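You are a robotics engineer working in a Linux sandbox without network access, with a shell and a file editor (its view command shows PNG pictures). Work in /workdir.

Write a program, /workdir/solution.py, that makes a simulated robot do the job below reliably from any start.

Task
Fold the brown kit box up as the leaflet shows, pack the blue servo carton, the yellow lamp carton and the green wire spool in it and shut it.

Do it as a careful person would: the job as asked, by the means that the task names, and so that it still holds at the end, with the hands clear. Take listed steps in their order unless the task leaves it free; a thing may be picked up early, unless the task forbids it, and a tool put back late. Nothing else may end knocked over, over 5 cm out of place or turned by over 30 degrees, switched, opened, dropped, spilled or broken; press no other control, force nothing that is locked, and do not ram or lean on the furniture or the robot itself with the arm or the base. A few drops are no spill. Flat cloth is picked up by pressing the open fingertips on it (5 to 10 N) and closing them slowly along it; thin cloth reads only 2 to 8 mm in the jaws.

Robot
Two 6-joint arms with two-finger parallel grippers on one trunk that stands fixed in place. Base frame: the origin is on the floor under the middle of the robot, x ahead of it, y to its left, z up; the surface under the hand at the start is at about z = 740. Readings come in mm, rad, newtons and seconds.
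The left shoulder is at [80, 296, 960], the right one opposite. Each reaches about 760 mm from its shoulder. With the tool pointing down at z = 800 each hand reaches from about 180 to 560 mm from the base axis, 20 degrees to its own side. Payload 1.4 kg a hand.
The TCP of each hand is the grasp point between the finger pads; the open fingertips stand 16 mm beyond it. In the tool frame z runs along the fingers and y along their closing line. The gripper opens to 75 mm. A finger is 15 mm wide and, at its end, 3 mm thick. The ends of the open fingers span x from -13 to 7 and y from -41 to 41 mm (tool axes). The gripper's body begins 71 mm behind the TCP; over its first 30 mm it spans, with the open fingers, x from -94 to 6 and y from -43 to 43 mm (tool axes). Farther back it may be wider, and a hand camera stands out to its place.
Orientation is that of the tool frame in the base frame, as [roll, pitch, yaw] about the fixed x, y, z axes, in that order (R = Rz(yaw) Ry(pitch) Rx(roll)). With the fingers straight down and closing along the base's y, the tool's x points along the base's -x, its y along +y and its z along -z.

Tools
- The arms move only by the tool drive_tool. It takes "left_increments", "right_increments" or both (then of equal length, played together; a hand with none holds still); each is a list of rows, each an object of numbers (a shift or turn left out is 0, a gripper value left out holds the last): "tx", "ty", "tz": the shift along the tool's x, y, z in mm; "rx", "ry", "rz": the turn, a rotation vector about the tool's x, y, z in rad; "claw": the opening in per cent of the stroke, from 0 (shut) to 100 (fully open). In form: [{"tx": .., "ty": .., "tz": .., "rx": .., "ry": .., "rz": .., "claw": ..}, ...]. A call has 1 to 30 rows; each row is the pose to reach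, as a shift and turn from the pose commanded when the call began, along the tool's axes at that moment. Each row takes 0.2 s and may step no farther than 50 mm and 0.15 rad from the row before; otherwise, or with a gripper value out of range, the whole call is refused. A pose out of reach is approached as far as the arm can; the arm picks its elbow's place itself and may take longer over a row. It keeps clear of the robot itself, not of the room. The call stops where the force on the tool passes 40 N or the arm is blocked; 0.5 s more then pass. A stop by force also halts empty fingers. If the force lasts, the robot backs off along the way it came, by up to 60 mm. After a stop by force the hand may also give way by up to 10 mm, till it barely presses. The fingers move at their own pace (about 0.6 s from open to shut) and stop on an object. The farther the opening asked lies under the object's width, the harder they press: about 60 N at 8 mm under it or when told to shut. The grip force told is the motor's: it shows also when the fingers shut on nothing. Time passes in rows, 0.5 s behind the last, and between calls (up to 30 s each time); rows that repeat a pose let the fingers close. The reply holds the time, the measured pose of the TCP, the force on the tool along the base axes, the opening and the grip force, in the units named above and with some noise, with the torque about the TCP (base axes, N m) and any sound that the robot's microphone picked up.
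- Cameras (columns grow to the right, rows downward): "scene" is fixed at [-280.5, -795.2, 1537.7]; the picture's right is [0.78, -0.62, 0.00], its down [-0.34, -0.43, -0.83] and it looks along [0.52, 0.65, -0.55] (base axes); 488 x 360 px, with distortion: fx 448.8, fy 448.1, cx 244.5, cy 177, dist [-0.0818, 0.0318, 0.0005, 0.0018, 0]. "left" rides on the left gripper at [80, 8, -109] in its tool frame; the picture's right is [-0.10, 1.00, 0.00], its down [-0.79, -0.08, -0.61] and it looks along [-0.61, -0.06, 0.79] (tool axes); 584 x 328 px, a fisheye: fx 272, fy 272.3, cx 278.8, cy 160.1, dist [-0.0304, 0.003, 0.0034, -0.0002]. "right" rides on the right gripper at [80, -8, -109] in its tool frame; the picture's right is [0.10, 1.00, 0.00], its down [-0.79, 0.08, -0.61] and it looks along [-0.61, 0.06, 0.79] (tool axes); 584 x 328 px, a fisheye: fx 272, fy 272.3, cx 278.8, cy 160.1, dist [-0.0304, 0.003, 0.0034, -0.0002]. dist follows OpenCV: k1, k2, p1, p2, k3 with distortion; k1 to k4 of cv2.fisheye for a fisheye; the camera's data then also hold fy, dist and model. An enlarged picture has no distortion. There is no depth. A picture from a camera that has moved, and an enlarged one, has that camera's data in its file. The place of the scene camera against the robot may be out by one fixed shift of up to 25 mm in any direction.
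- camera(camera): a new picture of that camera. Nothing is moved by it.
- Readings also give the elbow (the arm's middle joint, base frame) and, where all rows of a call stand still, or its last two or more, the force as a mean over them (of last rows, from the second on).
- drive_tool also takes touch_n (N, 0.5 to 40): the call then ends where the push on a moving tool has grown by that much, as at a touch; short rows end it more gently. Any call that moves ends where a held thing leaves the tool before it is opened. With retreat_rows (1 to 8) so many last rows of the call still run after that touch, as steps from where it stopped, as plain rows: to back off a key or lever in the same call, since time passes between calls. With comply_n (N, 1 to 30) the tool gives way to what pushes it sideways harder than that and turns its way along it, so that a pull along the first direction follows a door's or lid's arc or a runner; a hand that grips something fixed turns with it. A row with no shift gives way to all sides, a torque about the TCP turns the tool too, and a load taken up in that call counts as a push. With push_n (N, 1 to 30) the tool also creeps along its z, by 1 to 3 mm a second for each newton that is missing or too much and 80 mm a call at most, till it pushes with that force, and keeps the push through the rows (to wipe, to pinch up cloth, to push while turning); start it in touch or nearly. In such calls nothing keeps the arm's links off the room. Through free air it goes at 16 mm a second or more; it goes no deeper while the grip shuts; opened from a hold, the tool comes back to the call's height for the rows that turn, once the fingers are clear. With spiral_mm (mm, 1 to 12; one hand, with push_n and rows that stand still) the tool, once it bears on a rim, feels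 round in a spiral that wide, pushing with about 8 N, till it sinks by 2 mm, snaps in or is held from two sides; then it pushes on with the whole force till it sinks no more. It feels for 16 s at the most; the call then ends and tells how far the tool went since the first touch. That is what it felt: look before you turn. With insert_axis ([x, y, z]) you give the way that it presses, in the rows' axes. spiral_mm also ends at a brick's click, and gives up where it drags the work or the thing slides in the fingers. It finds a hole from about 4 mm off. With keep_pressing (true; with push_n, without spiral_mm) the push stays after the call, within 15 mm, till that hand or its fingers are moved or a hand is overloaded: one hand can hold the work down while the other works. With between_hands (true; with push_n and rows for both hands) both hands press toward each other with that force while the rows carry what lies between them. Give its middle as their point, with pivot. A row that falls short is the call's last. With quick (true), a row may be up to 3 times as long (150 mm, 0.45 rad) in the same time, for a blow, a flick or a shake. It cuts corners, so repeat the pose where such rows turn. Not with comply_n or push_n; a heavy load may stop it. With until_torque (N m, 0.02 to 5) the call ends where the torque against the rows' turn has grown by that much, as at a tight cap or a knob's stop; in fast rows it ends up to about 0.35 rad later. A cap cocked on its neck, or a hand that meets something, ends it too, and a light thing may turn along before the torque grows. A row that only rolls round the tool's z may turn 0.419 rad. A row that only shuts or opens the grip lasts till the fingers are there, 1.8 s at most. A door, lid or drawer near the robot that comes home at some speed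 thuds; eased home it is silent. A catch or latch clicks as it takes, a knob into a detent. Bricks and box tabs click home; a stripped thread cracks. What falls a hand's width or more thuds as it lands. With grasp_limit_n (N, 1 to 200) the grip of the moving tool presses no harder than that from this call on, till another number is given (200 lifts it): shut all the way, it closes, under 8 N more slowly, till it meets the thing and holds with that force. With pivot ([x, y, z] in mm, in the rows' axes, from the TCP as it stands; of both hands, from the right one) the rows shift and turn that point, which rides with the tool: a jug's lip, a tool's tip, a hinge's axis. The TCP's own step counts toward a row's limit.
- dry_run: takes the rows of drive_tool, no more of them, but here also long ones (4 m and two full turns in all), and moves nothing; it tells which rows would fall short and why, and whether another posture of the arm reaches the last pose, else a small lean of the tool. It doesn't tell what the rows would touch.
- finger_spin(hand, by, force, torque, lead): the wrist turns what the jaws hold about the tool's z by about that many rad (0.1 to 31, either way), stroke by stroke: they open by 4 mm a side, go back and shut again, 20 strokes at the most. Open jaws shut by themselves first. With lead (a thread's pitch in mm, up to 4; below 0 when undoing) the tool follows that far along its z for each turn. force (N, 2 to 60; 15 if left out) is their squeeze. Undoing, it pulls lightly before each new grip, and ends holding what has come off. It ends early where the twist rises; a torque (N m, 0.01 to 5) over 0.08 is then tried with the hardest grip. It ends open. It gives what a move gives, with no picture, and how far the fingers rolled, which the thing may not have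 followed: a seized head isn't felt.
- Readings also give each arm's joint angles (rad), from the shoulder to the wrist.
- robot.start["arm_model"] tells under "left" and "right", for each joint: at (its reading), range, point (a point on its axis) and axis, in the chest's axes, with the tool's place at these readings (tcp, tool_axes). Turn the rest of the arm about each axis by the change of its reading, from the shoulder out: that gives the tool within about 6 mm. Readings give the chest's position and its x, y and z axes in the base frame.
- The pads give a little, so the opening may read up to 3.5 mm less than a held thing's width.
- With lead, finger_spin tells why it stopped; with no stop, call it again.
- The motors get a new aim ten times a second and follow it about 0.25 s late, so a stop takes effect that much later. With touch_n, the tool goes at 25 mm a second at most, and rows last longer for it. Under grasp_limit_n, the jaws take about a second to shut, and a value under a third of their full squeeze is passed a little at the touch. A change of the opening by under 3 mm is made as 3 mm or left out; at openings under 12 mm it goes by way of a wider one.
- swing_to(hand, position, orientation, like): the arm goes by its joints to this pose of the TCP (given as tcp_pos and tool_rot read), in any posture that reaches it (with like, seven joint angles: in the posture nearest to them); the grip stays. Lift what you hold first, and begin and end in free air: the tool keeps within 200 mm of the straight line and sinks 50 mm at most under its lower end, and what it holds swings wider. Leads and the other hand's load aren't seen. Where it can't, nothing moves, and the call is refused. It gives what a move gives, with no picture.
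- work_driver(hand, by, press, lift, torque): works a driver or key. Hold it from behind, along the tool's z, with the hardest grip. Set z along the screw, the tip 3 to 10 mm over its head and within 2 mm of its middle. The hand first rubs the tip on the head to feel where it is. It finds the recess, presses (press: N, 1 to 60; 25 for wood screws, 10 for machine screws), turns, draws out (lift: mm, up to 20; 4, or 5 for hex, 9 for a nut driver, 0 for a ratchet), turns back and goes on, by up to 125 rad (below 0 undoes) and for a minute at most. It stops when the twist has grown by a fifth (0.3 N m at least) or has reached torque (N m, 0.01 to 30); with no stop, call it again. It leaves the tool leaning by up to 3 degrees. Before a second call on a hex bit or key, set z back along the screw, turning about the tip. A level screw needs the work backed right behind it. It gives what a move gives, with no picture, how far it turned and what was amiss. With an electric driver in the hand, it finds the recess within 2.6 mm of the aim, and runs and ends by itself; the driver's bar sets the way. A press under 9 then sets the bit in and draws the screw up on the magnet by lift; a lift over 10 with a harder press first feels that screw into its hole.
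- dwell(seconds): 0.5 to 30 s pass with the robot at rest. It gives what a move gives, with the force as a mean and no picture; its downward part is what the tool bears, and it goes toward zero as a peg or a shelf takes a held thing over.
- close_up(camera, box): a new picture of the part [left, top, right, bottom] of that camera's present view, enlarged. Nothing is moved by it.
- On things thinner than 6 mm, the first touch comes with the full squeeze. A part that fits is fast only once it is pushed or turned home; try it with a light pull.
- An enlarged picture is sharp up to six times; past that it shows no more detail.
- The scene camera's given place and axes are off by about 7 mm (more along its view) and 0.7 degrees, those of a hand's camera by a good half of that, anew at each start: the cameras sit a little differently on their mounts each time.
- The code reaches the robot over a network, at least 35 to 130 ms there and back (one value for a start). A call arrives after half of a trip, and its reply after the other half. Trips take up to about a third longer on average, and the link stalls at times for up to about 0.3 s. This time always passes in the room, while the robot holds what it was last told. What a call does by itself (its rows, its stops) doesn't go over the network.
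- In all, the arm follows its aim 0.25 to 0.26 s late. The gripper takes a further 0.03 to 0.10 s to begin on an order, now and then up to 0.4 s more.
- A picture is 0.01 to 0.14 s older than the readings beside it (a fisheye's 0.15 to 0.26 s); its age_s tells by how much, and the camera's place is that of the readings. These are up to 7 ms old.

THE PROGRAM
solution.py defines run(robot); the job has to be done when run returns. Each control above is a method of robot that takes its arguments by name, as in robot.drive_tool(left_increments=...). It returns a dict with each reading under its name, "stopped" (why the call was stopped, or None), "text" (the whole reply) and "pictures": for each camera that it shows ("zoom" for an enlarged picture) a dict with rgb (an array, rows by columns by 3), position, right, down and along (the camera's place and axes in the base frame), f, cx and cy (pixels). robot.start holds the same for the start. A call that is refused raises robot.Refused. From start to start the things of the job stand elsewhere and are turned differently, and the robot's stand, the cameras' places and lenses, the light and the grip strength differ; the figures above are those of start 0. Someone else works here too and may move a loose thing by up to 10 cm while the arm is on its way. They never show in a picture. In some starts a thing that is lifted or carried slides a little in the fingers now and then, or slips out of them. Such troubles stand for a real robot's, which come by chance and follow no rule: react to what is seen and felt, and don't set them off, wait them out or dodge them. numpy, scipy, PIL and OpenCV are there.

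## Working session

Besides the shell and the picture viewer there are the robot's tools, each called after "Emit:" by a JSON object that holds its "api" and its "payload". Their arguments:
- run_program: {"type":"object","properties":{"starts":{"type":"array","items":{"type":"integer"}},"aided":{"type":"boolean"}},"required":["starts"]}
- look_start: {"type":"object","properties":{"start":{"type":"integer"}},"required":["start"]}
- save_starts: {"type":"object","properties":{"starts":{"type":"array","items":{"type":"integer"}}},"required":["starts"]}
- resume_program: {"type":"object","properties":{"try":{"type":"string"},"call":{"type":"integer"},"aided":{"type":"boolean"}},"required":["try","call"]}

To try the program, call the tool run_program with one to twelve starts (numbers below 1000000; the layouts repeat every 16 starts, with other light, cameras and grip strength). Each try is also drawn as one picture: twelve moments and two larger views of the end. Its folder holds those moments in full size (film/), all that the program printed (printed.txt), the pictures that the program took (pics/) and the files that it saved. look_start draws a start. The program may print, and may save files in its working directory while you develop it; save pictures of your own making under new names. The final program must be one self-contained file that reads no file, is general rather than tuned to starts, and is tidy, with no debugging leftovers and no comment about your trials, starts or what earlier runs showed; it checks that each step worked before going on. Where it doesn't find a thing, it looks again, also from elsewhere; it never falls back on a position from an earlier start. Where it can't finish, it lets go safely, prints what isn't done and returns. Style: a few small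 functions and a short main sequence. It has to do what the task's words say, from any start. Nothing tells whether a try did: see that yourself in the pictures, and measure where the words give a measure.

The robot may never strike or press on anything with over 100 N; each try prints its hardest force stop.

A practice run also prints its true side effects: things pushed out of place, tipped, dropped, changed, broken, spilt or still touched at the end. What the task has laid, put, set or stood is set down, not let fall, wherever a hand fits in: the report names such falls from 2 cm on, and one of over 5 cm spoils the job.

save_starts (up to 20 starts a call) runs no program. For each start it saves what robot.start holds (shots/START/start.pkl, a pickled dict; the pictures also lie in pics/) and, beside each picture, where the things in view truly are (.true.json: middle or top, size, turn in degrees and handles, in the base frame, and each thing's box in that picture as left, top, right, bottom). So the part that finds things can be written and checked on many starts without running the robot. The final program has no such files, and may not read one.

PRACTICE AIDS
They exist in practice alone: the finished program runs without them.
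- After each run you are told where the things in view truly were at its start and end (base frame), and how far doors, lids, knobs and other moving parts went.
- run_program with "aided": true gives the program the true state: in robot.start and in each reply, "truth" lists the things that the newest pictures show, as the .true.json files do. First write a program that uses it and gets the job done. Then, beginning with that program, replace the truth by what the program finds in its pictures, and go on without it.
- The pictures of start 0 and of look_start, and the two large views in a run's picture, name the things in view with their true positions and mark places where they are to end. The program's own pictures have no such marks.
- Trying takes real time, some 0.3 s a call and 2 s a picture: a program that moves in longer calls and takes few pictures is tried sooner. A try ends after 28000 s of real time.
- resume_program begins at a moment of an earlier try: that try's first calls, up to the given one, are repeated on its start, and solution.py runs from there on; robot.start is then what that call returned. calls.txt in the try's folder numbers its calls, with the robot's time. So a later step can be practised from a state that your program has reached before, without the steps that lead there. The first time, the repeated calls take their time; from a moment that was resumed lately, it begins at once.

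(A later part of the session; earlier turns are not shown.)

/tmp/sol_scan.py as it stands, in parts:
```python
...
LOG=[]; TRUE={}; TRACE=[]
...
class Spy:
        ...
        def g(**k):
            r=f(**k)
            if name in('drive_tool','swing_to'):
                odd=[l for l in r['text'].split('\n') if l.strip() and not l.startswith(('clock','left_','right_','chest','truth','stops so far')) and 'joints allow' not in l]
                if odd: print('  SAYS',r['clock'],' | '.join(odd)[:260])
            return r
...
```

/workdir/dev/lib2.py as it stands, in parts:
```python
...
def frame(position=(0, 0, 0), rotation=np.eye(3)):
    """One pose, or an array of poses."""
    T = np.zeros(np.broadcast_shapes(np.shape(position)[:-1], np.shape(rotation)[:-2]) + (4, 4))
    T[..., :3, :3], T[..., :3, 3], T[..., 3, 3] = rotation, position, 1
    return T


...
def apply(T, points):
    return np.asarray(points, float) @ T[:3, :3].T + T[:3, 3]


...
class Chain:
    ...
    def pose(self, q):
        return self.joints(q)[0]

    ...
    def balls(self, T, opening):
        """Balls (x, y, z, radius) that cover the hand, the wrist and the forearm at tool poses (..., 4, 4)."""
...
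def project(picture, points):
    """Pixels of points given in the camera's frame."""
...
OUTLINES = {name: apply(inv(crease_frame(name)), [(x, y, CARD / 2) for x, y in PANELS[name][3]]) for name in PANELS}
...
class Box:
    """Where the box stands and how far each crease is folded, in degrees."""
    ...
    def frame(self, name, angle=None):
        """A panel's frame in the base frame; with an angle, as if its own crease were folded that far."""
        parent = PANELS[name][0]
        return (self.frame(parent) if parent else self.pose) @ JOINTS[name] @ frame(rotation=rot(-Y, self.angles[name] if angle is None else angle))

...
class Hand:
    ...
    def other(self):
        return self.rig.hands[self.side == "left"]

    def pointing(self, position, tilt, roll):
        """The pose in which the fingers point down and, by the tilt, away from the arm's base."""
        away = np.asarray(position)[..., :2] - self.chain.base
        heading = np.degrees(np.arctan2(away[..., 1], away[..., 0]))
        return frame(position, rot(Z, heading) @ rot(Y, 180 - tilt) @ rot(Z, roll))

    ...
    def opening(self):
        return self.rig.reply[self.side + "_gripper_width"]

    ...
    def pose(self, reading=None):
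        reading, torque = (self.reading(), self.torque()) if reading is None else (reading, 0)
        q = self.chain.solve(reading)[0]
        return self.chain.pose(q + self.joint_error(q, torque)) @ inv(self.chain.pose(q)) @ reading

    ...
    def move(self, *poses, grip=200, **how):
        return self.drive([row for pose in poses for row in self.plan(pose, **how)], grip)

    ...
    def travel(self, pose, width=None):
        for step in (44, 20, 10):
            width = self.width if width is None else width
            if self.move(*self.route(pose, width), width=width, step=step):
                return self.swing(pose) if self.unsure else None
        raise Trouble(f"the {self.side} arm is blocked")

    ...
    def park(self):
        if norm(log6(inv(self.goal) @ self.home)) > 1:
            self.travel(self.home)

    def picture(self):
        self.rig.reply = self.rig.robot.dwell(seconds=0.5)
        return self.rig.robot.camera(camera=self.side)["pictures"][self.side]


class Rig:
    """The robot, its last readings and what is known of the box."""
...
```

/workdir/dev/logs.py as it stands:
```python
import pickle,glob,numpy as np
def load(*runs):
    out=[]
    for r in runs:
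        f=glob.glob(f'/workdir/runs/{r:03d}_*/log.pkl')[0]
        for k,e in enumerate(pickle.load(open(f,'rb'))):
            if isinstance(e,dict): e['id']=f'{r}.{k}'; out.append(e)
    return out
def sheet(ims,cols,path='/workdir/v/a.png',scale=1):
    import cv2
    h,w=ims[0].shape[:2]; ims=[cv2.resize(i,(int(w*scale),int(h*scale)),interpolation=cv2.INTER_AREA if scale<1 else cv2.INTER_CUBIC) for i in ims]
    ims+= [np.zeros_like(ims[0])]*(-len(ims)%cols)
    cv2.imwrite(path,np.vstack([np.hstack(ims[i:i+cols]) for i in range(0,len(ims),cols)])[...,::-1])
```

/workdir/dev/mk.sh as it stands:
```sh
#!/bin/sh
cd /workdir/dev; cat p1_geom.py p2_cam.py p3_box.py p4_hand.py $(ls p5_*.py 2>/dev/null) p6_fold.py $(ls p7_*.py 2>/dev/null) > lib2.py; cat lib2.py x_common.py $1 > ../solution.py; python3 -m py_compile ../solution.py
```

View /workdir/v/a.png

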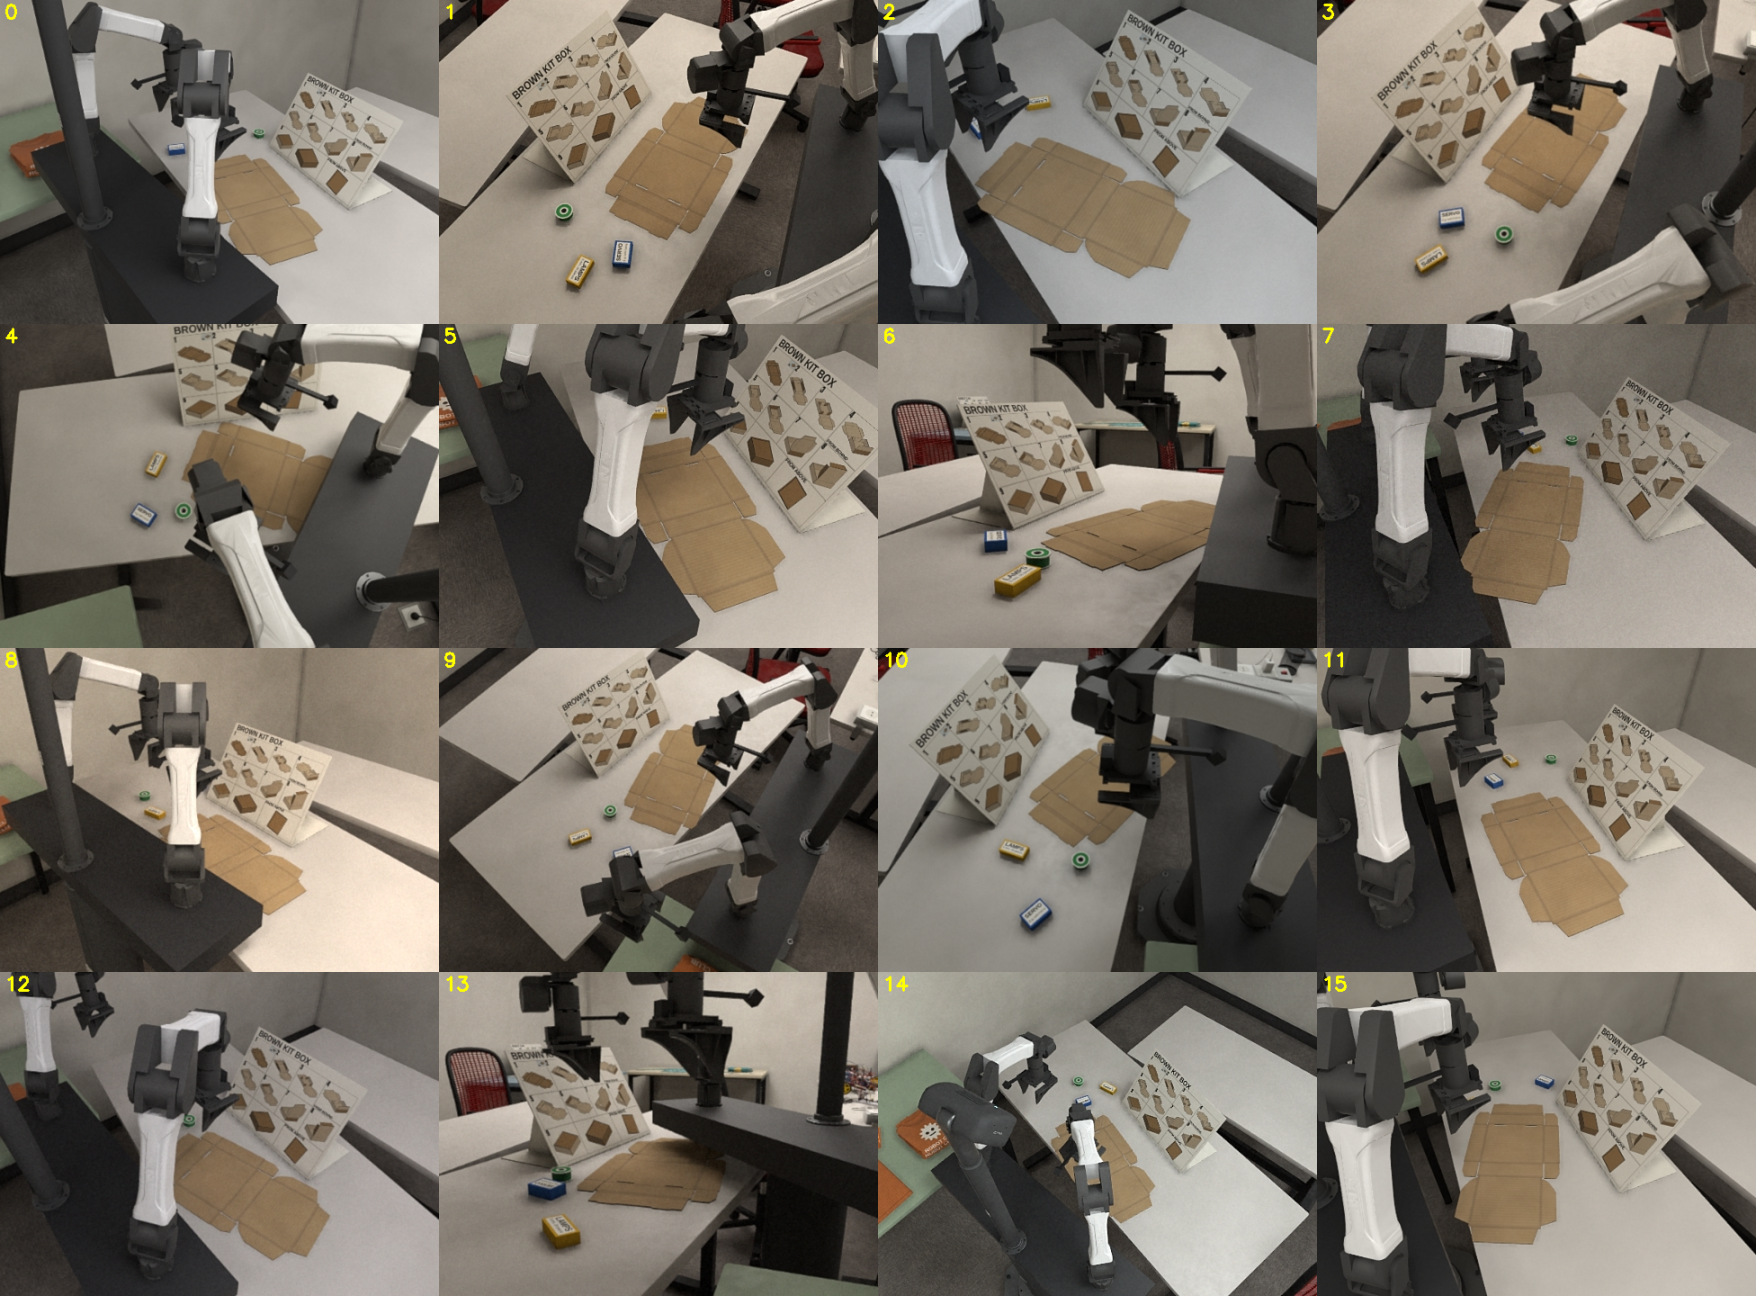

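```bash
cd /workdir/dev; python3 - <<'EOF'
from logs import *
import cv2
from lib2 import *
L={e['id']:e for e in load(46,50,53)}
ims=[]
for k,(x0,y0) in (('46.1',(20,0)),('50.1',(130,40)),('53.9',(20,0))):
    e=L[k]; p=e['pic']; s=2.6
    im=cv2.resize(p['rgb'][y0:y0+210,x0:x0+300],None,fx=s,fy=s,interpolation=cv2.INTER_CUBIC); ims.append(im.copy())
    b=Box(*e['true']); C=inv(e['pose']@e['mount'])
    for n,o in OUTLINES.items():
        for a,c in zip(o,np.roll(o,-1,0)):
            for z,col in ((1.5,(0,255,0)),(-1.5,(0,0,255))):
                u=(project(p,apply(C@b.frame(n),np.linspace(a,c,max(2,int(norm(a-c)/5)))+z*Z))-(x0,y0)+.5)*s-.5
                for q in u: cv2.circle(im,(int(q[0]),int(q[1])),1,col,-1)
    ims.append(im)
sheet(ims,2)
EOF
```

```text
(no output)
```

View /workdir/v/a.png

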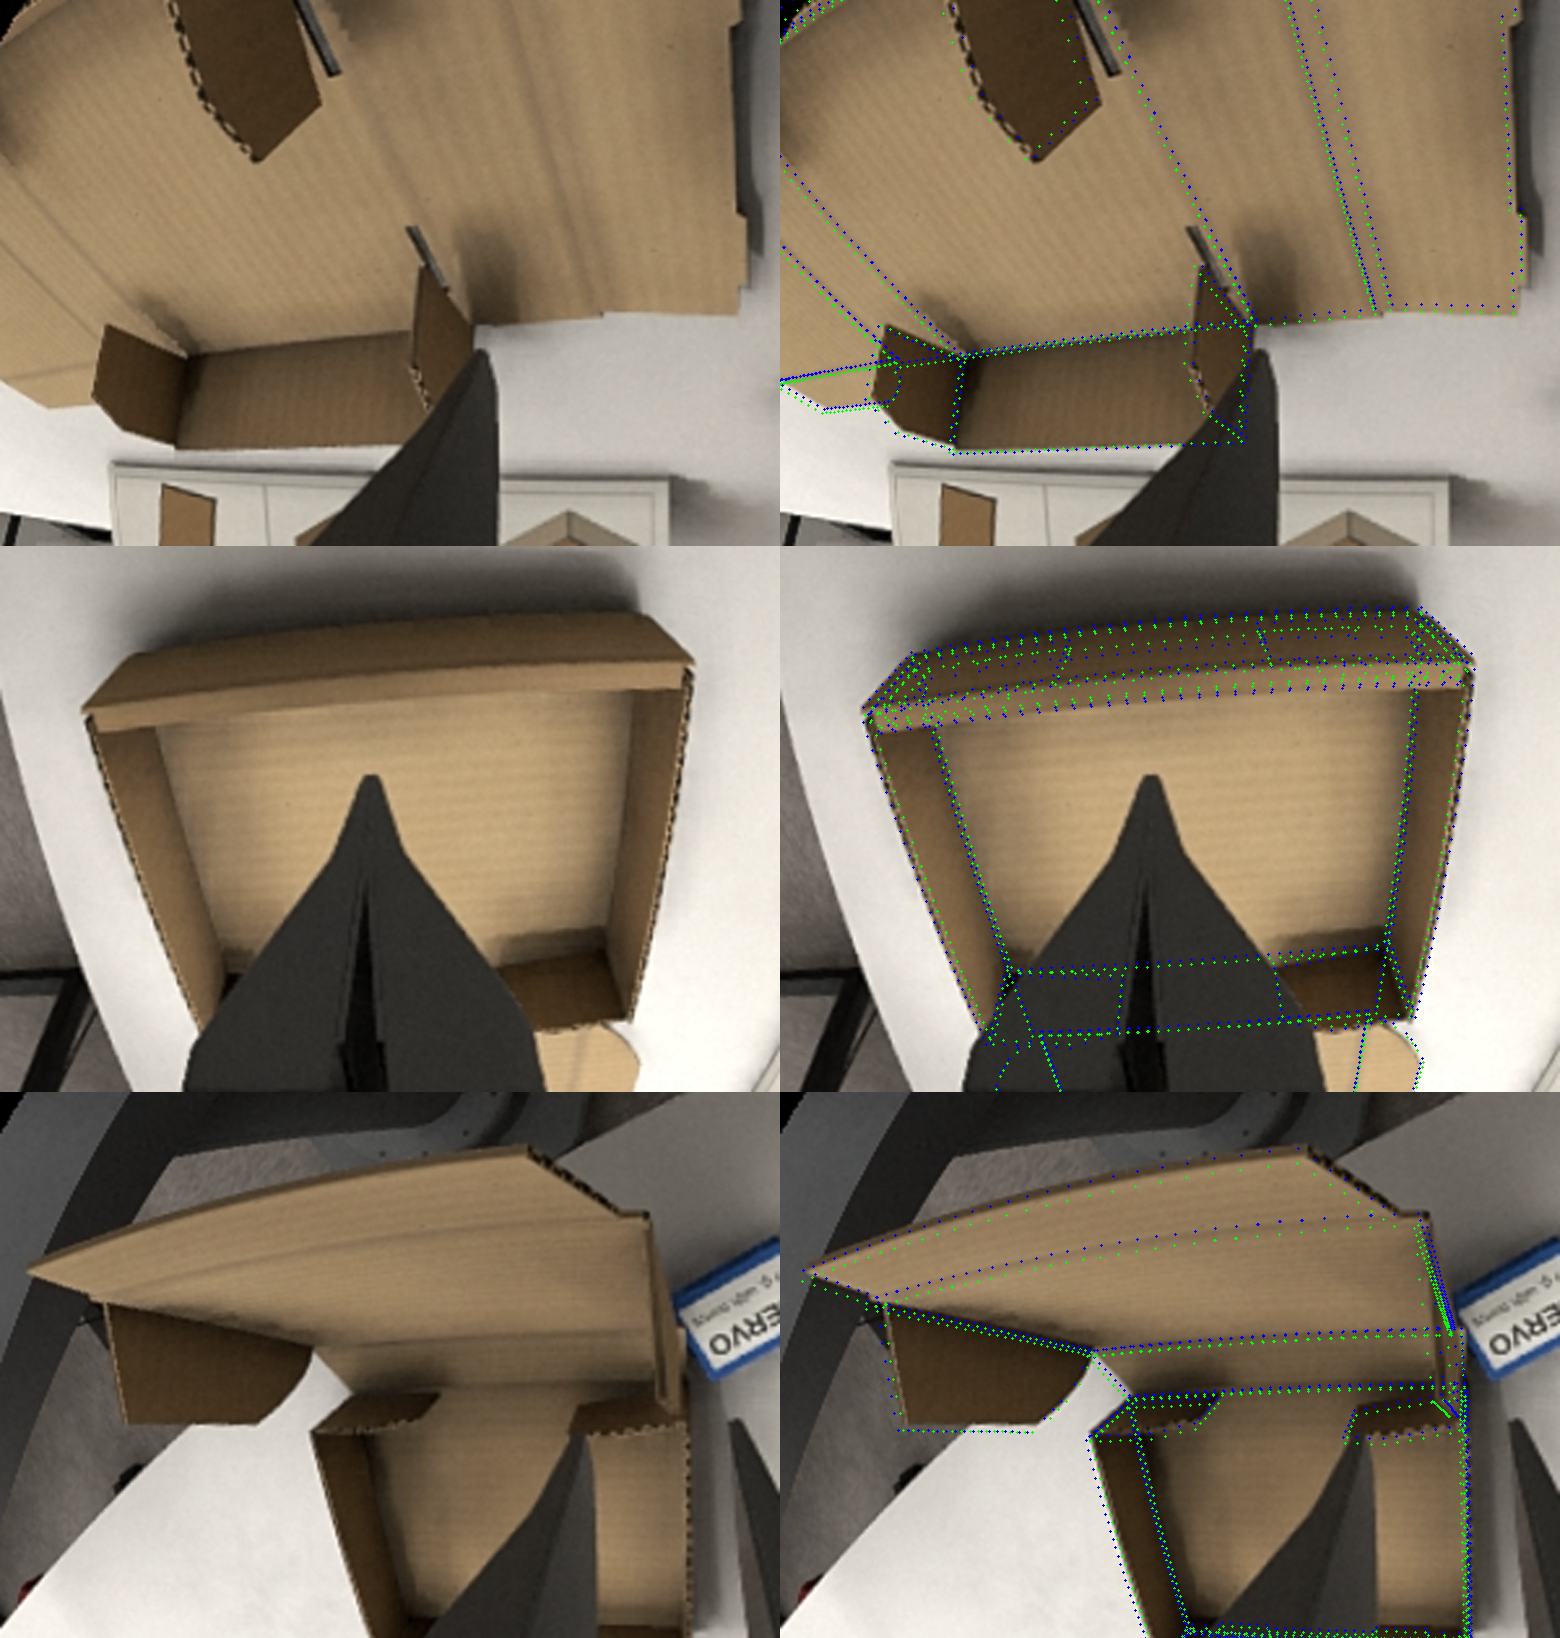

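```bash
cd /workdir/dev; cat > x22.py <<'EOF'
SURVEY=(((230,130),8),((280,330),8),((370,40),-12))
def main(robot):
    rig=Rig(robot); rig.box=Box(frame((400,0,740)))
    for h in rig.hands:
        h.home=h.pointing((230,-400*h.chain.sign,1100),0,0)
        h.move(frame((0,0,1100-h.goal[2,3]))@h.goal,step=44)
    for h in rig.hands:
        h.other.park()
        for (x,y),tilt in SURVEY:
            h.travel(h.pointing((x,-y*h.chain.sign,1120),tilt,0)); pic=h.picture()
            LOG.append(dict(side=h.side,pic=pic,pose=h.pose(),mount=h.mount,reply=rig.reply,balls=[g.chain.balls(g.pose(),g.opening()) for g in rig.hands]))
            if len(LOG)%3==1: LOG[-1]['zoom']=robot.close_up(camera=h.side,box=[170,90,380,300])['pictures']['zoom']
    print(rig.reply['clock'])
EOF
./mk.sh x22.py
```

```text
(no output)
```

Emit:
{"api": "run_program", "payload": {"starts": [0,1,3,4,5,6,7,9,10,13,14,15], "aided": true}}

```text
start 0: the program ran to its end; ended at 9 s after 5 calls; force stops 0; side effects: none; picture: runs/056_start0/film.png
truly, at the start (base frame, mm): brown kit box middle [432.0, -23.0, 741.0], turned 163.0 degrees; blue servo carton middle [386.0, 298.0, 751.0], turned 152.0 degrees; brown kit box inside top [432.0, -25.0, 743.0], turned 163.0 degrees; yellow lamp carton middle [528.0, 266.0, 750.0], turned -165.0 degrees; green wire spool middle [699.0, 191.0, 751.0], turned -28.0 degrees; brown kit box right back ear middle [290.0, -89.0, 741.0], turned to 0.0 degrees (shut 90.0, open 0.0); brown kit box right side middle [322.0, 11.0, 741.0], turned to 0.0 degrees (shut 90.0, open 0.0); brown kit box right front ear middle [354.0, 114.0, 741.0], turned to -0.0 degrees (shut 90.0, open 0.0); brown kit box right lid wing middle [269.0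, -192.0, 741.0], turned to 0.0 degrees (shut 90.0, open 0.0); brown kit box back wall middle [400.0, -124.0, 741.0], turned to -0.0 degrees (shut 90.0, open 0.0); brown kit box inner wall middle [480.0, 129.0, 741.0], turned to 0.0 degrees (shut 90.0, open 0.0); brown kit box wall top middle [472.0, 104.0, 741.0], turned to -0.0 degrees (shut 90.0, open 0.0); brown kit box lid middle [370.0, -220.0, 741.0], turned to 0.0 degrees (shut 90.0, open 0.0); brown kit box front wall middle [464.0, 77.0, 741.0], turned to -0.0 degrees (shut 90.0, open 0.0); brown kit box left back ear middle [511.0, -158.0, 741.0], turned to 0.0 degrees (shut 90.0, open 0.0); brown kit box left side middle [542.0, -58.0, 741.0], turned to 0.0 degrees (shut 90.0, open 0.0)
truly, at the end (base frame, mm): brown kit box middle [432.0, -23.0, 741.0], turned 163.0 degrees; blue servo carton middle [386.0, 298.0, 751.0], turned 152.0 degrees; brown kit box inside top [432.0, -25.0, 743.0], turned 163.0 degrees; yellow lamp carton middle [528.0, 266.0, 750.0], turned -165.0 degrees; green wire spool middle [699.0, 191.0, 751.0], turned -28.0 degrees; brown kit box right front ear middle [354.0, 114.0, 741.0], turned to -0.0 degrees (shut 90.0, open 0.0); brown kit box inner wall middle [480.0, 129.0, 741.0], turned to 0.0 degrees (shut 90.0, open 0.0); brown kit box wall top middle [472.0, 104.0, 741.0], turned to -0.0 degrees (shut 90.0, open 0.0); brown kit box front wall middle [464.0, 77.0, 741.0], turned to -0.0 degrees (shut 90.0, open 0.0); brown kit box right side middle [322.0, 11.0, 741.0], turned to 0.0 degrees (shut 90.0, open 0.0); brown kit box lid flap middle [342.0, -312.0, 741.0], turned to 0.0 degrees (shut 90.0, open 0.0); brown kit box lid middle [370.0, -220.0, 741.0], turned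 to 0.0 degrees (shut 90.0, open 0.0); brown kit box right lid wing middle [269.0, -192.0, 741.0], turned to 0.0 degrees (shut 90.0, open 0.0); brown kit box left front ear middle [574.0, 45.0, 741.0], turned to -0.0 degrees (shut 90.0, open 0.0); brown kit box right back ear middle [290.0, -89.0, 741.0], turned to 0.0 degrees (shut 90.0, open 0.0); brown kit box left lid wing middle [470.0, -255.0, 741.0], turned to 0.0 degrees (shut 90.0, open 0.0)
truly, parts that move: brown kit box right back ear turns from 90 (shut) to 0 (open) degrees: 0 at the start, 0 to 0 on the way, 0 at the end; brown kit box right side turns from 90 (shut) to 0 (open) degrees: 0 at the start, 0 to 0 on the way, 0 at the end; brown kit box right front ear turns from 90 (shut) to 0 (open) degrees: -0 at the start, -0 to -0 on the way, -0 at the end; brown kit box right lid wing turns from 90 (shut) to 0 (open) degrees: 0 at the start, 0 to 0 on the way, 0 at the end; brown kit box back wall turns from 90 (shut) to 0 (open) degrees: -0 at the start, -0 to -0 on the way, -0 at the end; brown kit box inner wall turns from 90 (shut) to 0 (open) degrees: 0 at the start, 0 to 0 on the way, 0 at the end; brown kit box wall top turns from 90 (shut) to 0 (open) degrees: -0 at the start, -0 to -0 on the way, -0 at the end; brown kit box lid turns from 90 (shut) to 0 (open) degrees: 0 at the start, 0 to 0 on the way, 0 at the end
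  SAYS 1.2 left hand out of reach, approached as far as the arm can: row 3 (row 3: joint 4 at its end (1 is at the shoulder); short by 34.0 mm and 0.0 rad)
  SAYS 2.2 right hand out of reach, approached as far as the arm can: row 2 (row 2: joint 4 at its end (1 is at the shoulder); short by 13.0 mm and 0.0 rad)
  SAYS 5.4 right hand out of reach, approached as far as the arm can: row 13 (row 13: joint 4 at its end (1 is at the shoulder); short by 37.0 mm and 0.087 rad)
  SAYS 7.6 right hand out of reach, approached as far as the arm can: row 8 (row 8: joint 4 at its end (1 is at the shoulder); short by 11.0 mm and 0.052 rad)
  SAYS 9.5 right hand out of reach, approached as far as the arm can: row 6 (row 6: joint 4 at its end (1 is at the shoulder); short by 10.0 mm and 0.052 rad)
TROUBLE the right arm is blocked

start 1: the program ran to its end; ended at 9 s after 5 calls; force stops 0; side effects: none; picture: runs/056_start1/film.png
truly, at the start (base frame, mm): brown kit box middle [490.0, -44.0, 741.0], turned 172.0 degrees; blue servo carton middle [516.0, 226.0, 751.0], turned -73.0 degrees; brown kit box inside top [489.0, -46.0, 743.0], turned 172.0 degrees; yellow lamp carton middle [592.0, 302.0, 750.0], turned 87.0 degrees; green wire spool middle [703.0, 174.0, 751.0], turned 74.0 degrees; brown kit box right back ear middle [360.0, -132.0, 741.0], turned to 0.0 degrees (shut 90.0, open 0.0); brown kit box right side middle [375.0, -27.0, 741.0], turned to 0.0 degrees (shut 90.0, open 0.0); brown kit box right lid wing middle [355.0, -236.0, 741.0], turned to 0.0 degrees (shut 90.0, open 0.0); brown kit box back wall middle [474.0, -149.0, 741.0], turned to -0.0 degrees (shut 90.0, open 0.0); brown kit box right front ear middle [391.0, 79.0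, 741.0], turned to -0.0 degrees (shut 90.0, open 0.0); brown kit box lid middle [460.0, -248.0, 741.0], turned to 0.0 degrees (shut 90.0, open 0.0); brown kit box front wall middle [505.0, 60.0, 741.0], turned to -0.0 degrees (shut 90.0, open 0.0); folded orange t-shirt middle [41.0, 588.0, 771.0], turned 1.0 degrees; brown kit box wall top middle [509.0, 88.0, 741.0], turned to -0.0 degrees (shut 90.0, open 0.0); folded orange t-shirt middle [38.0, 580.0, 750.0], turned -1.0 degrees; brown kit box inner wall middle [513.0, 114.0, 741.0], turned to 0.0 degrees (shut 90.0, open 0.0)
truly, at the end (base frame, mm): brown kit box middle [490.0, -44.0, 741.0], turned 172.0 degrees; blue servo carton middle [516.0, 226.0, 751.0], turned -73.0 degrees; brown kit box inside top [489.0, -46.0, 743.0], turned 172.0 degrees; yellow lamp carton middle [592.0, 302.0, 750.0], turned 87.0 degrees; green wire spool middle [703.0, 174.0, 751.0], turned 74.0 degrees; folded orange t-shirt middle [41.0, 588.0, 771.0], turned 1.0 degrees; folded orange t-shirt middle [38.0, 580.0, 750.0], turned -1.0 degrees; brown kit box lid flap middle [446.0, -343.0, 741.0], turned to 0.0 degrees (shut 90.0, open 0.0); brown kit box right lid wing middle [355.0, -236.0, 741.0], turned to 0.0 degrees (shut 90.0, open 0.0); brown kit box lid middle [460.0, -248.0, 741.0], turned to 0.0 degrees (shut 90.0, open 0.0)
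truly, parts that move: brown kit box right back ear turns from 90 (shut) to 0 (open) degrees: 0 at the start, 0 to 0 on the way, 0 at the end; brown kit box right side turns from 90 (shut) to 0 (open) degrees: 0 at the start, 0 to 0 on the way, 0 at the end; brown kit box right lid wing turns from 90 (shut) to 0 (open) degrees: 0 at the start, 0 to 0 on the way, 0 at the end; brown kit box back wall turns from 90 (shut) to 0 (open) degrees: -0 at the start, -0 to -0 on the way, -0 at the end; brown kit box right front ear turns from 90 (shut) to 0 (open) degrees: -0 at the start, -0 to -0 on the way, -0 at the end; brown kit box lid turns from 90 (shut) to 0 (open) degrees: 0 at the start, 0 to 0 on the way, 0 at the end; brown kit box front wall turns from 90 (shut) to 0 (open) degrees: -0 at the start, -0 to -0 on the way, -0 at the end; brown kit box wall top turns from 90 (shut) to 0 (open) degrees: -0 at the start, -0 to -0 on the way, -0 at the end
  SAYS 1.0 left hand out of reach, approached as far as the arm can: row 2 (row 2: joint 4 at its end (1 is at the shoulder); short by 32.0 mm and 0.0 rad)
  SAYS 2.0 right hand out of reach, approached as far as the arm can: row 2 (row 2: joint 4 at its end (1 is at the shoulder); short by 18.0 mm and 0.0 rad)
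  SAYS 4.9 right hand out of reach, approached as far as the arm can: row 11 (row 11: joint 4 at its end (1 is at the shoulder); short by 33.0 mm and 0.087 rad)
  SAYS 6.7 right hand out of reach, approached as far as the arm can: row 6 (row 6: joint 4 at its end (1 is at the shoulder); short by 11.0 mm and 0.052 rad)
  SAYS 8.6 right hand out of reach, approached as far as the arm can: row 6 (row 6: joint 4 at its end (1 is at the shoulder); short by 10.0 mm and 0.052 rad)
TROUBLE the right arm is blocked

start 3: the program ran to its end; ended at 9 s after 5 calls; force stops 0; side effects: none; picture: runs/056_start3/film.png
truly, at the start (base frame, mm): brown kit box middle [404.0, -113.0, 741.0], turned 167.0 degrees; blue servo carton middle [562.0, 172.0, 751.0], turned -151.0 degrees; brown kit box inside top [404.0, -115.0, 743.0], turned 167.0 degrees; yellow lamp carton middle [562.0, 286.0, 750.0], turned 54.0 degrees; green wire spool middle [420.0, 173.0, 751.0], turned -69.0 degrees; brown kit box right side middle [292.0, -87.0, 741.0], turned to 0.0 degrees (shut 90.0, open 0.0); brown kit box right front ear middle [317.0, 18.0, 741.0], turned to -0.0 degrees (shut 90.0, open 0.0); brown kit box front wall middle [429.0, -10.0, 741.0], turned to -0.0 degrees (shut 90.0, open 0.0); brown kit box right back ear middle [268.0, -189.0, 741.0], turned to 0.0 degrees (shut 90.0, open 0.0); brown kit box wall top middle [435.0, 16.0, 741.0], turned to -0.0 degrees (shut 90.0, open 0.0); brown kit box back wall middle [380.0, -216.0, 741.0], turned to -0.0 degrees (shut 90.0, open 0.0); brown kit box inner wall middle [441.0, 43.0, 741.0], turned to 0.0 degrees (shut 90.0, open 0.0); brown kit box left side middle [517.0, -140.0, 741.0], turned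 to 0.0 degrees (shut 90.0, open 0.0); brown kit box left front ear middle [542.0, -35.0, 741.0], turned to -0.0 degrees (shut 90.0, open 0.0); brown kit box right lid wing middle [254.0, -293.0, 741.0], turned to 0.0 degrees (shut 90.0, open 0.0); brown kit box left back ear middle [493.0, -242.0, 741.0], turned to 0.0 degrees (shut 90.0, open 0.0)
truly, at the end (base frame, mm): brown kit box middle [404.0, -113.0, 741.0], turned 167.0 degrees; blue servo carton middle [562.0, 172.0, 751.0], turned -151.0 degrees; brown kit box inside top [404.0, -115.0, 743.0], turned 167.0 degrees; yellow lamp carton middle [562.0, 286.0, 750.0], turned 54.0 degrees; green wire spool middle [420.0, 173.0, 751.0], turned -69.0 degrees; brown kit box lid flap middle [335.0, -407.0, 741.0], turned to 0.0 degrees (shut 90.0, open 0.0); brown kit box lid middle [357.0, -314.0, 741.0], turned to 0.0 degrees (shut 90.0, open 0.0); brown kit box right lid wing middle [254.0, -293.0, 741.0], turned to 0.0 degrees (shut 90.0, open 0.0); folded orange t-shirt middle [-59.0, 588.0, 771.0], turned 1.0 degrees; brown kit box left lid wing middle [459.0, -341.0, 741.0], turned to 0.0 degrees (shut 90.0, open 0.0); folded orange t-shirt middle [-62.0, 580.0, 750.0], turned -1.0 degrees; brown kit box back wall middle [380.0, -216.0, 741.0], turned to -0.0 degrees (shut 90.0, open 0.0); brown kit box right back ear middle [268.0, -189.0, 741.0], turned to 0.0 degrees (shut 90.0, open 0.0)
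truly, parts that move: brown kit box right side turns from 90 (shut) to 0 (open) degrees: 0 at the start, 0 to 0 on the way, 0 at the end; brown kit box right front ear turns from 90 (shut) to 0 (open) degrees: -0 at the start, -0 to -0 on the way, -0 at the end; brown kit box front wall turns from 90 (shut) to 0 (open) degrees: -0 at the start, -0 to -0 on the way, -0 at the end; brown kit box right back ear turns from 90 (shut) to 0 (open) degrees: 0 at the start, 0 to 0 on the way, 0 at the end; brown kit box wall top turns from 90 (shut) to 0 (open) degrees: -0 at the start, -0 to -0 on the way, -0 at the end; brown kit box back wall turns from 90 (shut) to 0 (open) degrees: -0 at the start, -0 to -0 on the way, -0 at the end; brown kit box inner wall turns from 90 (shut) to 0 (open) degrees: 0 at the start, 0 to 0 on the way, 0 at the end; brown kit box left side turns from 90 (shut) to 0 (open) degrees: 0 at the start, 0 to 0 on the way, 0 at the end
  SAYS 1.0 left hand out of reach, approached as far as the arm can: row 2 (row 2: joint 4 at its end (1 is at the shoulder); short by 30.0 mm and 0.0 rad)
  SAYS 2.0 right hand out of reach, approached as far as the arm can: row 2 (row 2: joint 4 at its end (1 is at the shoulder); short by 21.0 mm and 0.0 rad)
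  SAYS 4.9 right hand out of reach, approached as far as the arm can: row 11 (row 11: joint 4 at its end (1 is at the shoulder); short by 34.0 mm and 0.087 rad)
  SAYS 6.8 right hand out of reach, approached as far as the arm can: row 6 (row 6: joint 4 at its end (1 is at the shoulder); short by 11.0 mm and 0.052 rad)
  SAYS 8.6 right hand out of reach, approached as far as the arm can: row 6 (row 6: joint 4 at its end (1 is at the shoulder); short by 10.0 mm and 0.052 rad)
TROUBLE the right arm is blocked

start 4: the program ran to its end; ended at 7 s after 5 calls; force stops 0; side effects: none; picture: runs/056_start4/film.png
truly, at the start (base frame, mm): brown kit box middle [353.0, -169.0, 741.0], turned 99.0 degrees; blue servo carton middle [555.0, 88.0, 751.0], turned 178.0 degrees; brown kit box inside top [351.0, -170.0, 743.0], turned 99.0 degrees; yellow lamp carton middle [606.0, -60.0, 750.0], turned -84.0 degrees; green wire spool middle [462.0, 25.0, 751.0], turned 73.0 degrees; brown kit box left side middle [370.0, -284.0, 741.0], turned to 0.0 degrees (shut 90.0, open 0.0); brown kit box left back ear middle [266.0, -299.0, 741.0], turned to 0.0 degrees (shut 90.0, open 0.0); brown kit box back wall middle [248.0, -185.0, 741.0], turned to -0.0 degrees (shut 90.0, open 0.0); box leaflet middle [492.0, -411.0, 873.0], turned -143.0 degrees; brown kit box left front ear middle [476.0, -267.0, 741.0], turned to -0.0 degrees (shut 90.0, open 0.0); brown kit box front wall middle [457.0, -153.0, 741.0], turned to -0.0 degrees (shut 90.0, open 0.0); brown kit box wall top middle [484.0, -149.0, 741.0], turned to -0.0 degrees (shut 90.0, open 0.0); brown kit box left lid wing middle [162.0, -305.0, 741.0], turned to 0.0 degrees (shut 90.0, open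 0.0); brown kit box right side middle [335.0, -55.0, 741.0], turned to 0.0 degrees (shut 90.0, open 0.0); brown kit box right back ear middle [231.0, -71.0, 741.0], turned to 0.0 degrees (shut 90.0, open 0.0); brown kit box lid middle [149.0, -201.0, 741.0], turned to 0.0 degrees (shut 90.0, open 0.0)
truly, at the end (base frame, mm): brown kit box middle [353.0, -169.0, 741.0], turned 99.0 degrees; blue servo carton middle [555.0, 88.0, 751.0], turned 178.0 degrees; brown kit box inside top [351.0, -170.0, 743.0], turned 99.0 degrees; yellow lamp carton middle [606.0, -60.0, 750.0], turned -84.0 degrees; green wire spool middle [462.0, 25.0, 751.0], turned 73.0 degrees; brown kit box right side middle [335.0, -55.0, 741.0], turned to 0.0 degrees (shut 90.0, open 0.0); brown kit box right back ear middle [231.0, -71.0, 741.0], turned to 0.0 degrees (shut 90.0, open 0.0); box leaflet middle [492.0, -411.0, 873.0], turned -143.0 degrees; brown kit box right front ear middle [441.0, -39.0, 741.0], turned to -0.0 degrees (shut 90.0, open 0.0); brown kit box right lid wing middle [130.0, -97.0, 741.0], turned to 0.0 degrees (shut 90.0, open 0.0); brown kit box back wall middle [248.0, -185.0, 741.0], turned to -0.0 degrees (shut 90.0, open 0.0); brown kit box left back ear middle [266.0, -299.0, 741.0], turned to 0.0 degrees (shut 90.0, open 0.0); brown kit box left side middle [370.0, -284.0, 741.0], turned to 0.0 degrees (shut 90.0, open 0.0); brown kit box left lid wing middle [162.0, -305.0, 741.0], turned to 0.0 degrees (shut 90.0, open 0.0); brown kit box front wall middle [457.0, -153.0, 741.0], turned to -0.0 degrees (shut 90.0, open 0.0); brown kit box lid middle [149.0, -201.0, 741.0], turned to 0.0 degrees (shut 90.0, open 0.0)
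truly, parts that move: brown kit box left side turns from 90 (shut) to 0 (open) degrees: 0 at the start, 0 to 0 on the way, 0 at the end; brown kit box left back ear turns from 90 (shut) to 0 (open) degrees: 0 at the start, 0 to 0 on the way, 0 at the end; brown kit box back wall turns from 90 (shut) to 0 (open) degrees: -0 at the start, -0 to -0 on the way, -0 at the end; brown kit box left front ear turns from 90 (shut) to 0 (open) degrees: -0 at the start, -0 to -0 on the way, -0 at the end; brown kit box front wall turns from 90 (shut) to 0 (open) degrees: -0 at the start, -0 to -0 on the way, -0 at the end; brown kit box wall top turns from 90 (shut) to 0 (open) degrees: -0 at the start, -0 to -0 on the way, -0 at the end; brown kit box left lid wing turns from 90 (shut) to 0 (open) degrees: 0 at the start, 0 to 0 on the way, 0 at the end; brown kit box right side turns from 90 (shut) to 0 (open) degrees: 0 at the start, 0 to 0 on the way, 0 at the end
  SAYS 1.0 left hand out of reach, approached as far as the arm can: row 2 (row 2: joint 4 at its end (1 is at the shoulder); short by 36.0 mm and 0.0 rad)
  SAYS 2.0 right hand out of reach, approached as far as the arm can: row 2 (row 2: joint 4 at its end (1 is at the shoulder); short by 4.0 mm and 0.0 rad)
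  SAYS 3.8 right hand out of reach, approached as far as the arm can: row 6 (row 6: joint 4 at its end (1 is at the shoulder); short by 11.0 mm and 0.035 rad)
  SAYS 5.6 right hand out of reach, approached as far as the arm can: row 6 (row 6: joint 4 at its end (1 is at the shoulder); short by 8.0 mm and 0.035 rad)
  SAYS 7.4 right hand out of reach, approached as far as the arm can: row 6 (row 6: joint 4 at its end (1 is at the shoulder); short by 10.0 mm and 0.052 rad)
TROUBLE the right arm is blocked

start 5: the program ran to its end; ended at 8 s after 5 calls; force stops 0; side effects: none; picture: runs/056_start5/film.png
truly, at the start (base frame, mm): brown kit box middle [356.0, -89.0, 741.0], turned 171.0 degrees; blue servo carton middle [328.0, 202.0, 751.0], turned 138.0 degrees; brown kit box inside top [355.0, -91.0, 743.0], turned 171.0 degrees; yellow lamp carton middle [437.0, 217.0, 750.0], turned 152.0 degrees; green wire spool middle [551.0, 123.0, 751.0], turned -78.0 degrees; brown kit box back wall middle [338.0, -194.0, 741.0], turned to -0.0 degrees (shut 90.0, open 0.0); brown kit box right side middle [241.0, -70.0, 741.0], turned to 0.0 degrees (shut 90.0, open 0.0); brown kit box right back ear middle [224.0, -174.0, 741.0], turned to 0.0 degrees (shut 90.0, open 0.0); brown kit box inner wall middle [382.0, 69.0, 741.0], turned to 0.0 degrees (shut 90.0, open 0.0); brown kit box wall top middle [377.0, 42.0, 741.0], turned to -0.0 degrees (shut 90.0, open 0.0); brown kit box front wall middle [373.0, 15.0, 741.0], turned to -0.0 degrees (shut 90.0, open 0.0); brown kit box left side middle [470.0, -108.0, 741.0], turned to 0.0 degrees (shut 90.0, open 0.0); brown kit box left back ear middle [452.0, -212.0, 741.0], turned to 0.0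 degrees (shut 90.0, open 0.0); brown kit box lid middle [322.0, -293.0, 741.0], turned to 0.0 degrees (shut 90.0, open 0.0); brown kit box right front ear middle [259.0, 36.0, 741.0], turned to -0.0 degrees (shut 90.0, open 0.0); brown kit box right lid wing middle [217.0, -279.0, 741.0], turned to 0.0 degrees (shut 90.0, open 0.0)
truly, at the end (base frame, mm): brown kit box middle [356.0, -89.0, 741.0], turned 171.0 degrees; blue servo carton middle [328.0, 202.0, 751.0], turned 138.0 degrees; brown kit box inside top [355.0, -91.0, 743.0], turned 171.0 degrees; yellow lamp carton middle [437.0, 217.0, 750.0], turned 152.0 degrees; green wire spool middle [551.0, 123.0, 751.0], turned -78.0 degrees; brown kit box inner wall middle [382.0, 69.0, 741.0], turned to 0.0 degrees (shut 90.0, open 0.0); brown kit box wall top middle [377.0, 42.0, 741.0], turned to -0.0 degrees (shut 90.0, open 0.0); brown kit box front wall middle [373.0, 15.0, 741.0], turned to -0.0 degrees (shut 90.0, open 0.0); brown kit box right front ear middle [259.0, 36.0, 741.0], turned to -0.0 degrees (shut 90.0, open 0.0); brown kit box left front ear middle [487.0, -2.0, 741.0], turned to -0.0 degrees (shut 90.0, open 0.0); brown kit box lid flap middle [306.0, -388.0, 741.0], turned to 0.0 degrees (shut 90.0, open 0.0); brown kit box lid middle [322.0, -293.0, 741.0], turned to 0.0 degrees (shut 90.0, open 0.0); brown kit box right side middle [241.0, -70.0, 741.0], turned to 0.0 degrees (shut 90.0, open 0.0); brown kit box right lid wing middle [217.0, -279.0, 741.0], turned to 0.0 degrees (shut 90.0, open 0.0); brown kit box left lid wing middle [425.0, -313.0, 741.0], turned to 0.0 degrees (shut 90.0, open 0.0); brown kit box left side middle [470.0, -108.0, 741.0], turned to 0.0 degrees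 (shut 90.0, open 0.0)
truly, parts that move: brown kit box back wall turns from 90 (shut) to 0 (open) degrees: -0 at the start, -0 to -0 on the way, -0 at the end; brown kit box right side turns from 90 (shut) to 0 (open) degrees: 0 at the start, 0 to 0 on the way, 0 at the end; brown kit box right back ear turns from 90 (shut) to 0 (open) degrees: 0 at the start, 0 to 0 on the way, 0 at the end; brown kit box inner wall turns from 90 (shut) to 0 (open) degrees: 0 at the start, 0 to 0 on the way, 0 at the end; brown kit box wall top turns from 90 (shut) to 0 (open) degrees: -0 at the start, -0 to -0 on the way, -0 at the end; brown kit box front wall turns from 90 (shut) to 0 (open) degrees: -0 at the start, -0 to -0 on the way, -0 at the end; brown kit box left side turns from 90 (shut) to 0 (open) degrees: 0 at the start, 0 to 0 on the way, 0 at the end; brown kit box left back ear turns from 90 (shut) to 0 (open) degrees: 0 at the start, 0 to 0 on the way, 0 at the end
  SAYS 1.0 left hand out of reach, approached as far as the arm can: row 2 (row 2: joint 4 at its end (1 is at the shoulder); short by 14.0 mm and 0.0 rad)
  SAYS 2.2 right hand out of reach, approached as far as the arm can: row 3 (row 3: joint 4 at its end (1 is at the shoulder); short by 40.0 mm and 0.0 rad)
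  SAYS 4.7 right hand out of reach, approached as far as the arm can: row 9 (row 9: joint 4 at its end (1 is at the shoulder); short by 10.0 mm and 0.035 rad)
  SAYS 6.5 right hand out of reach, approached as far as the arm can: row 6 (row 6: joint 4 at its end (1 is at the shoulder); short by 12.0 mm and 0.052 rad)
  SAYS 8.3 right hand out of reach, approached as far as the arm can: row 6 (row 6: joint 4 at its end (1 is at the shoulder); short by 10.0 mm and 0.052 rad)
TROUBLE the right arm is blocked

start 6: the program ran to its end; ended at 9 s after 5 calls; force stops 0; side effects: none; picture: runs/056_start6/film.png
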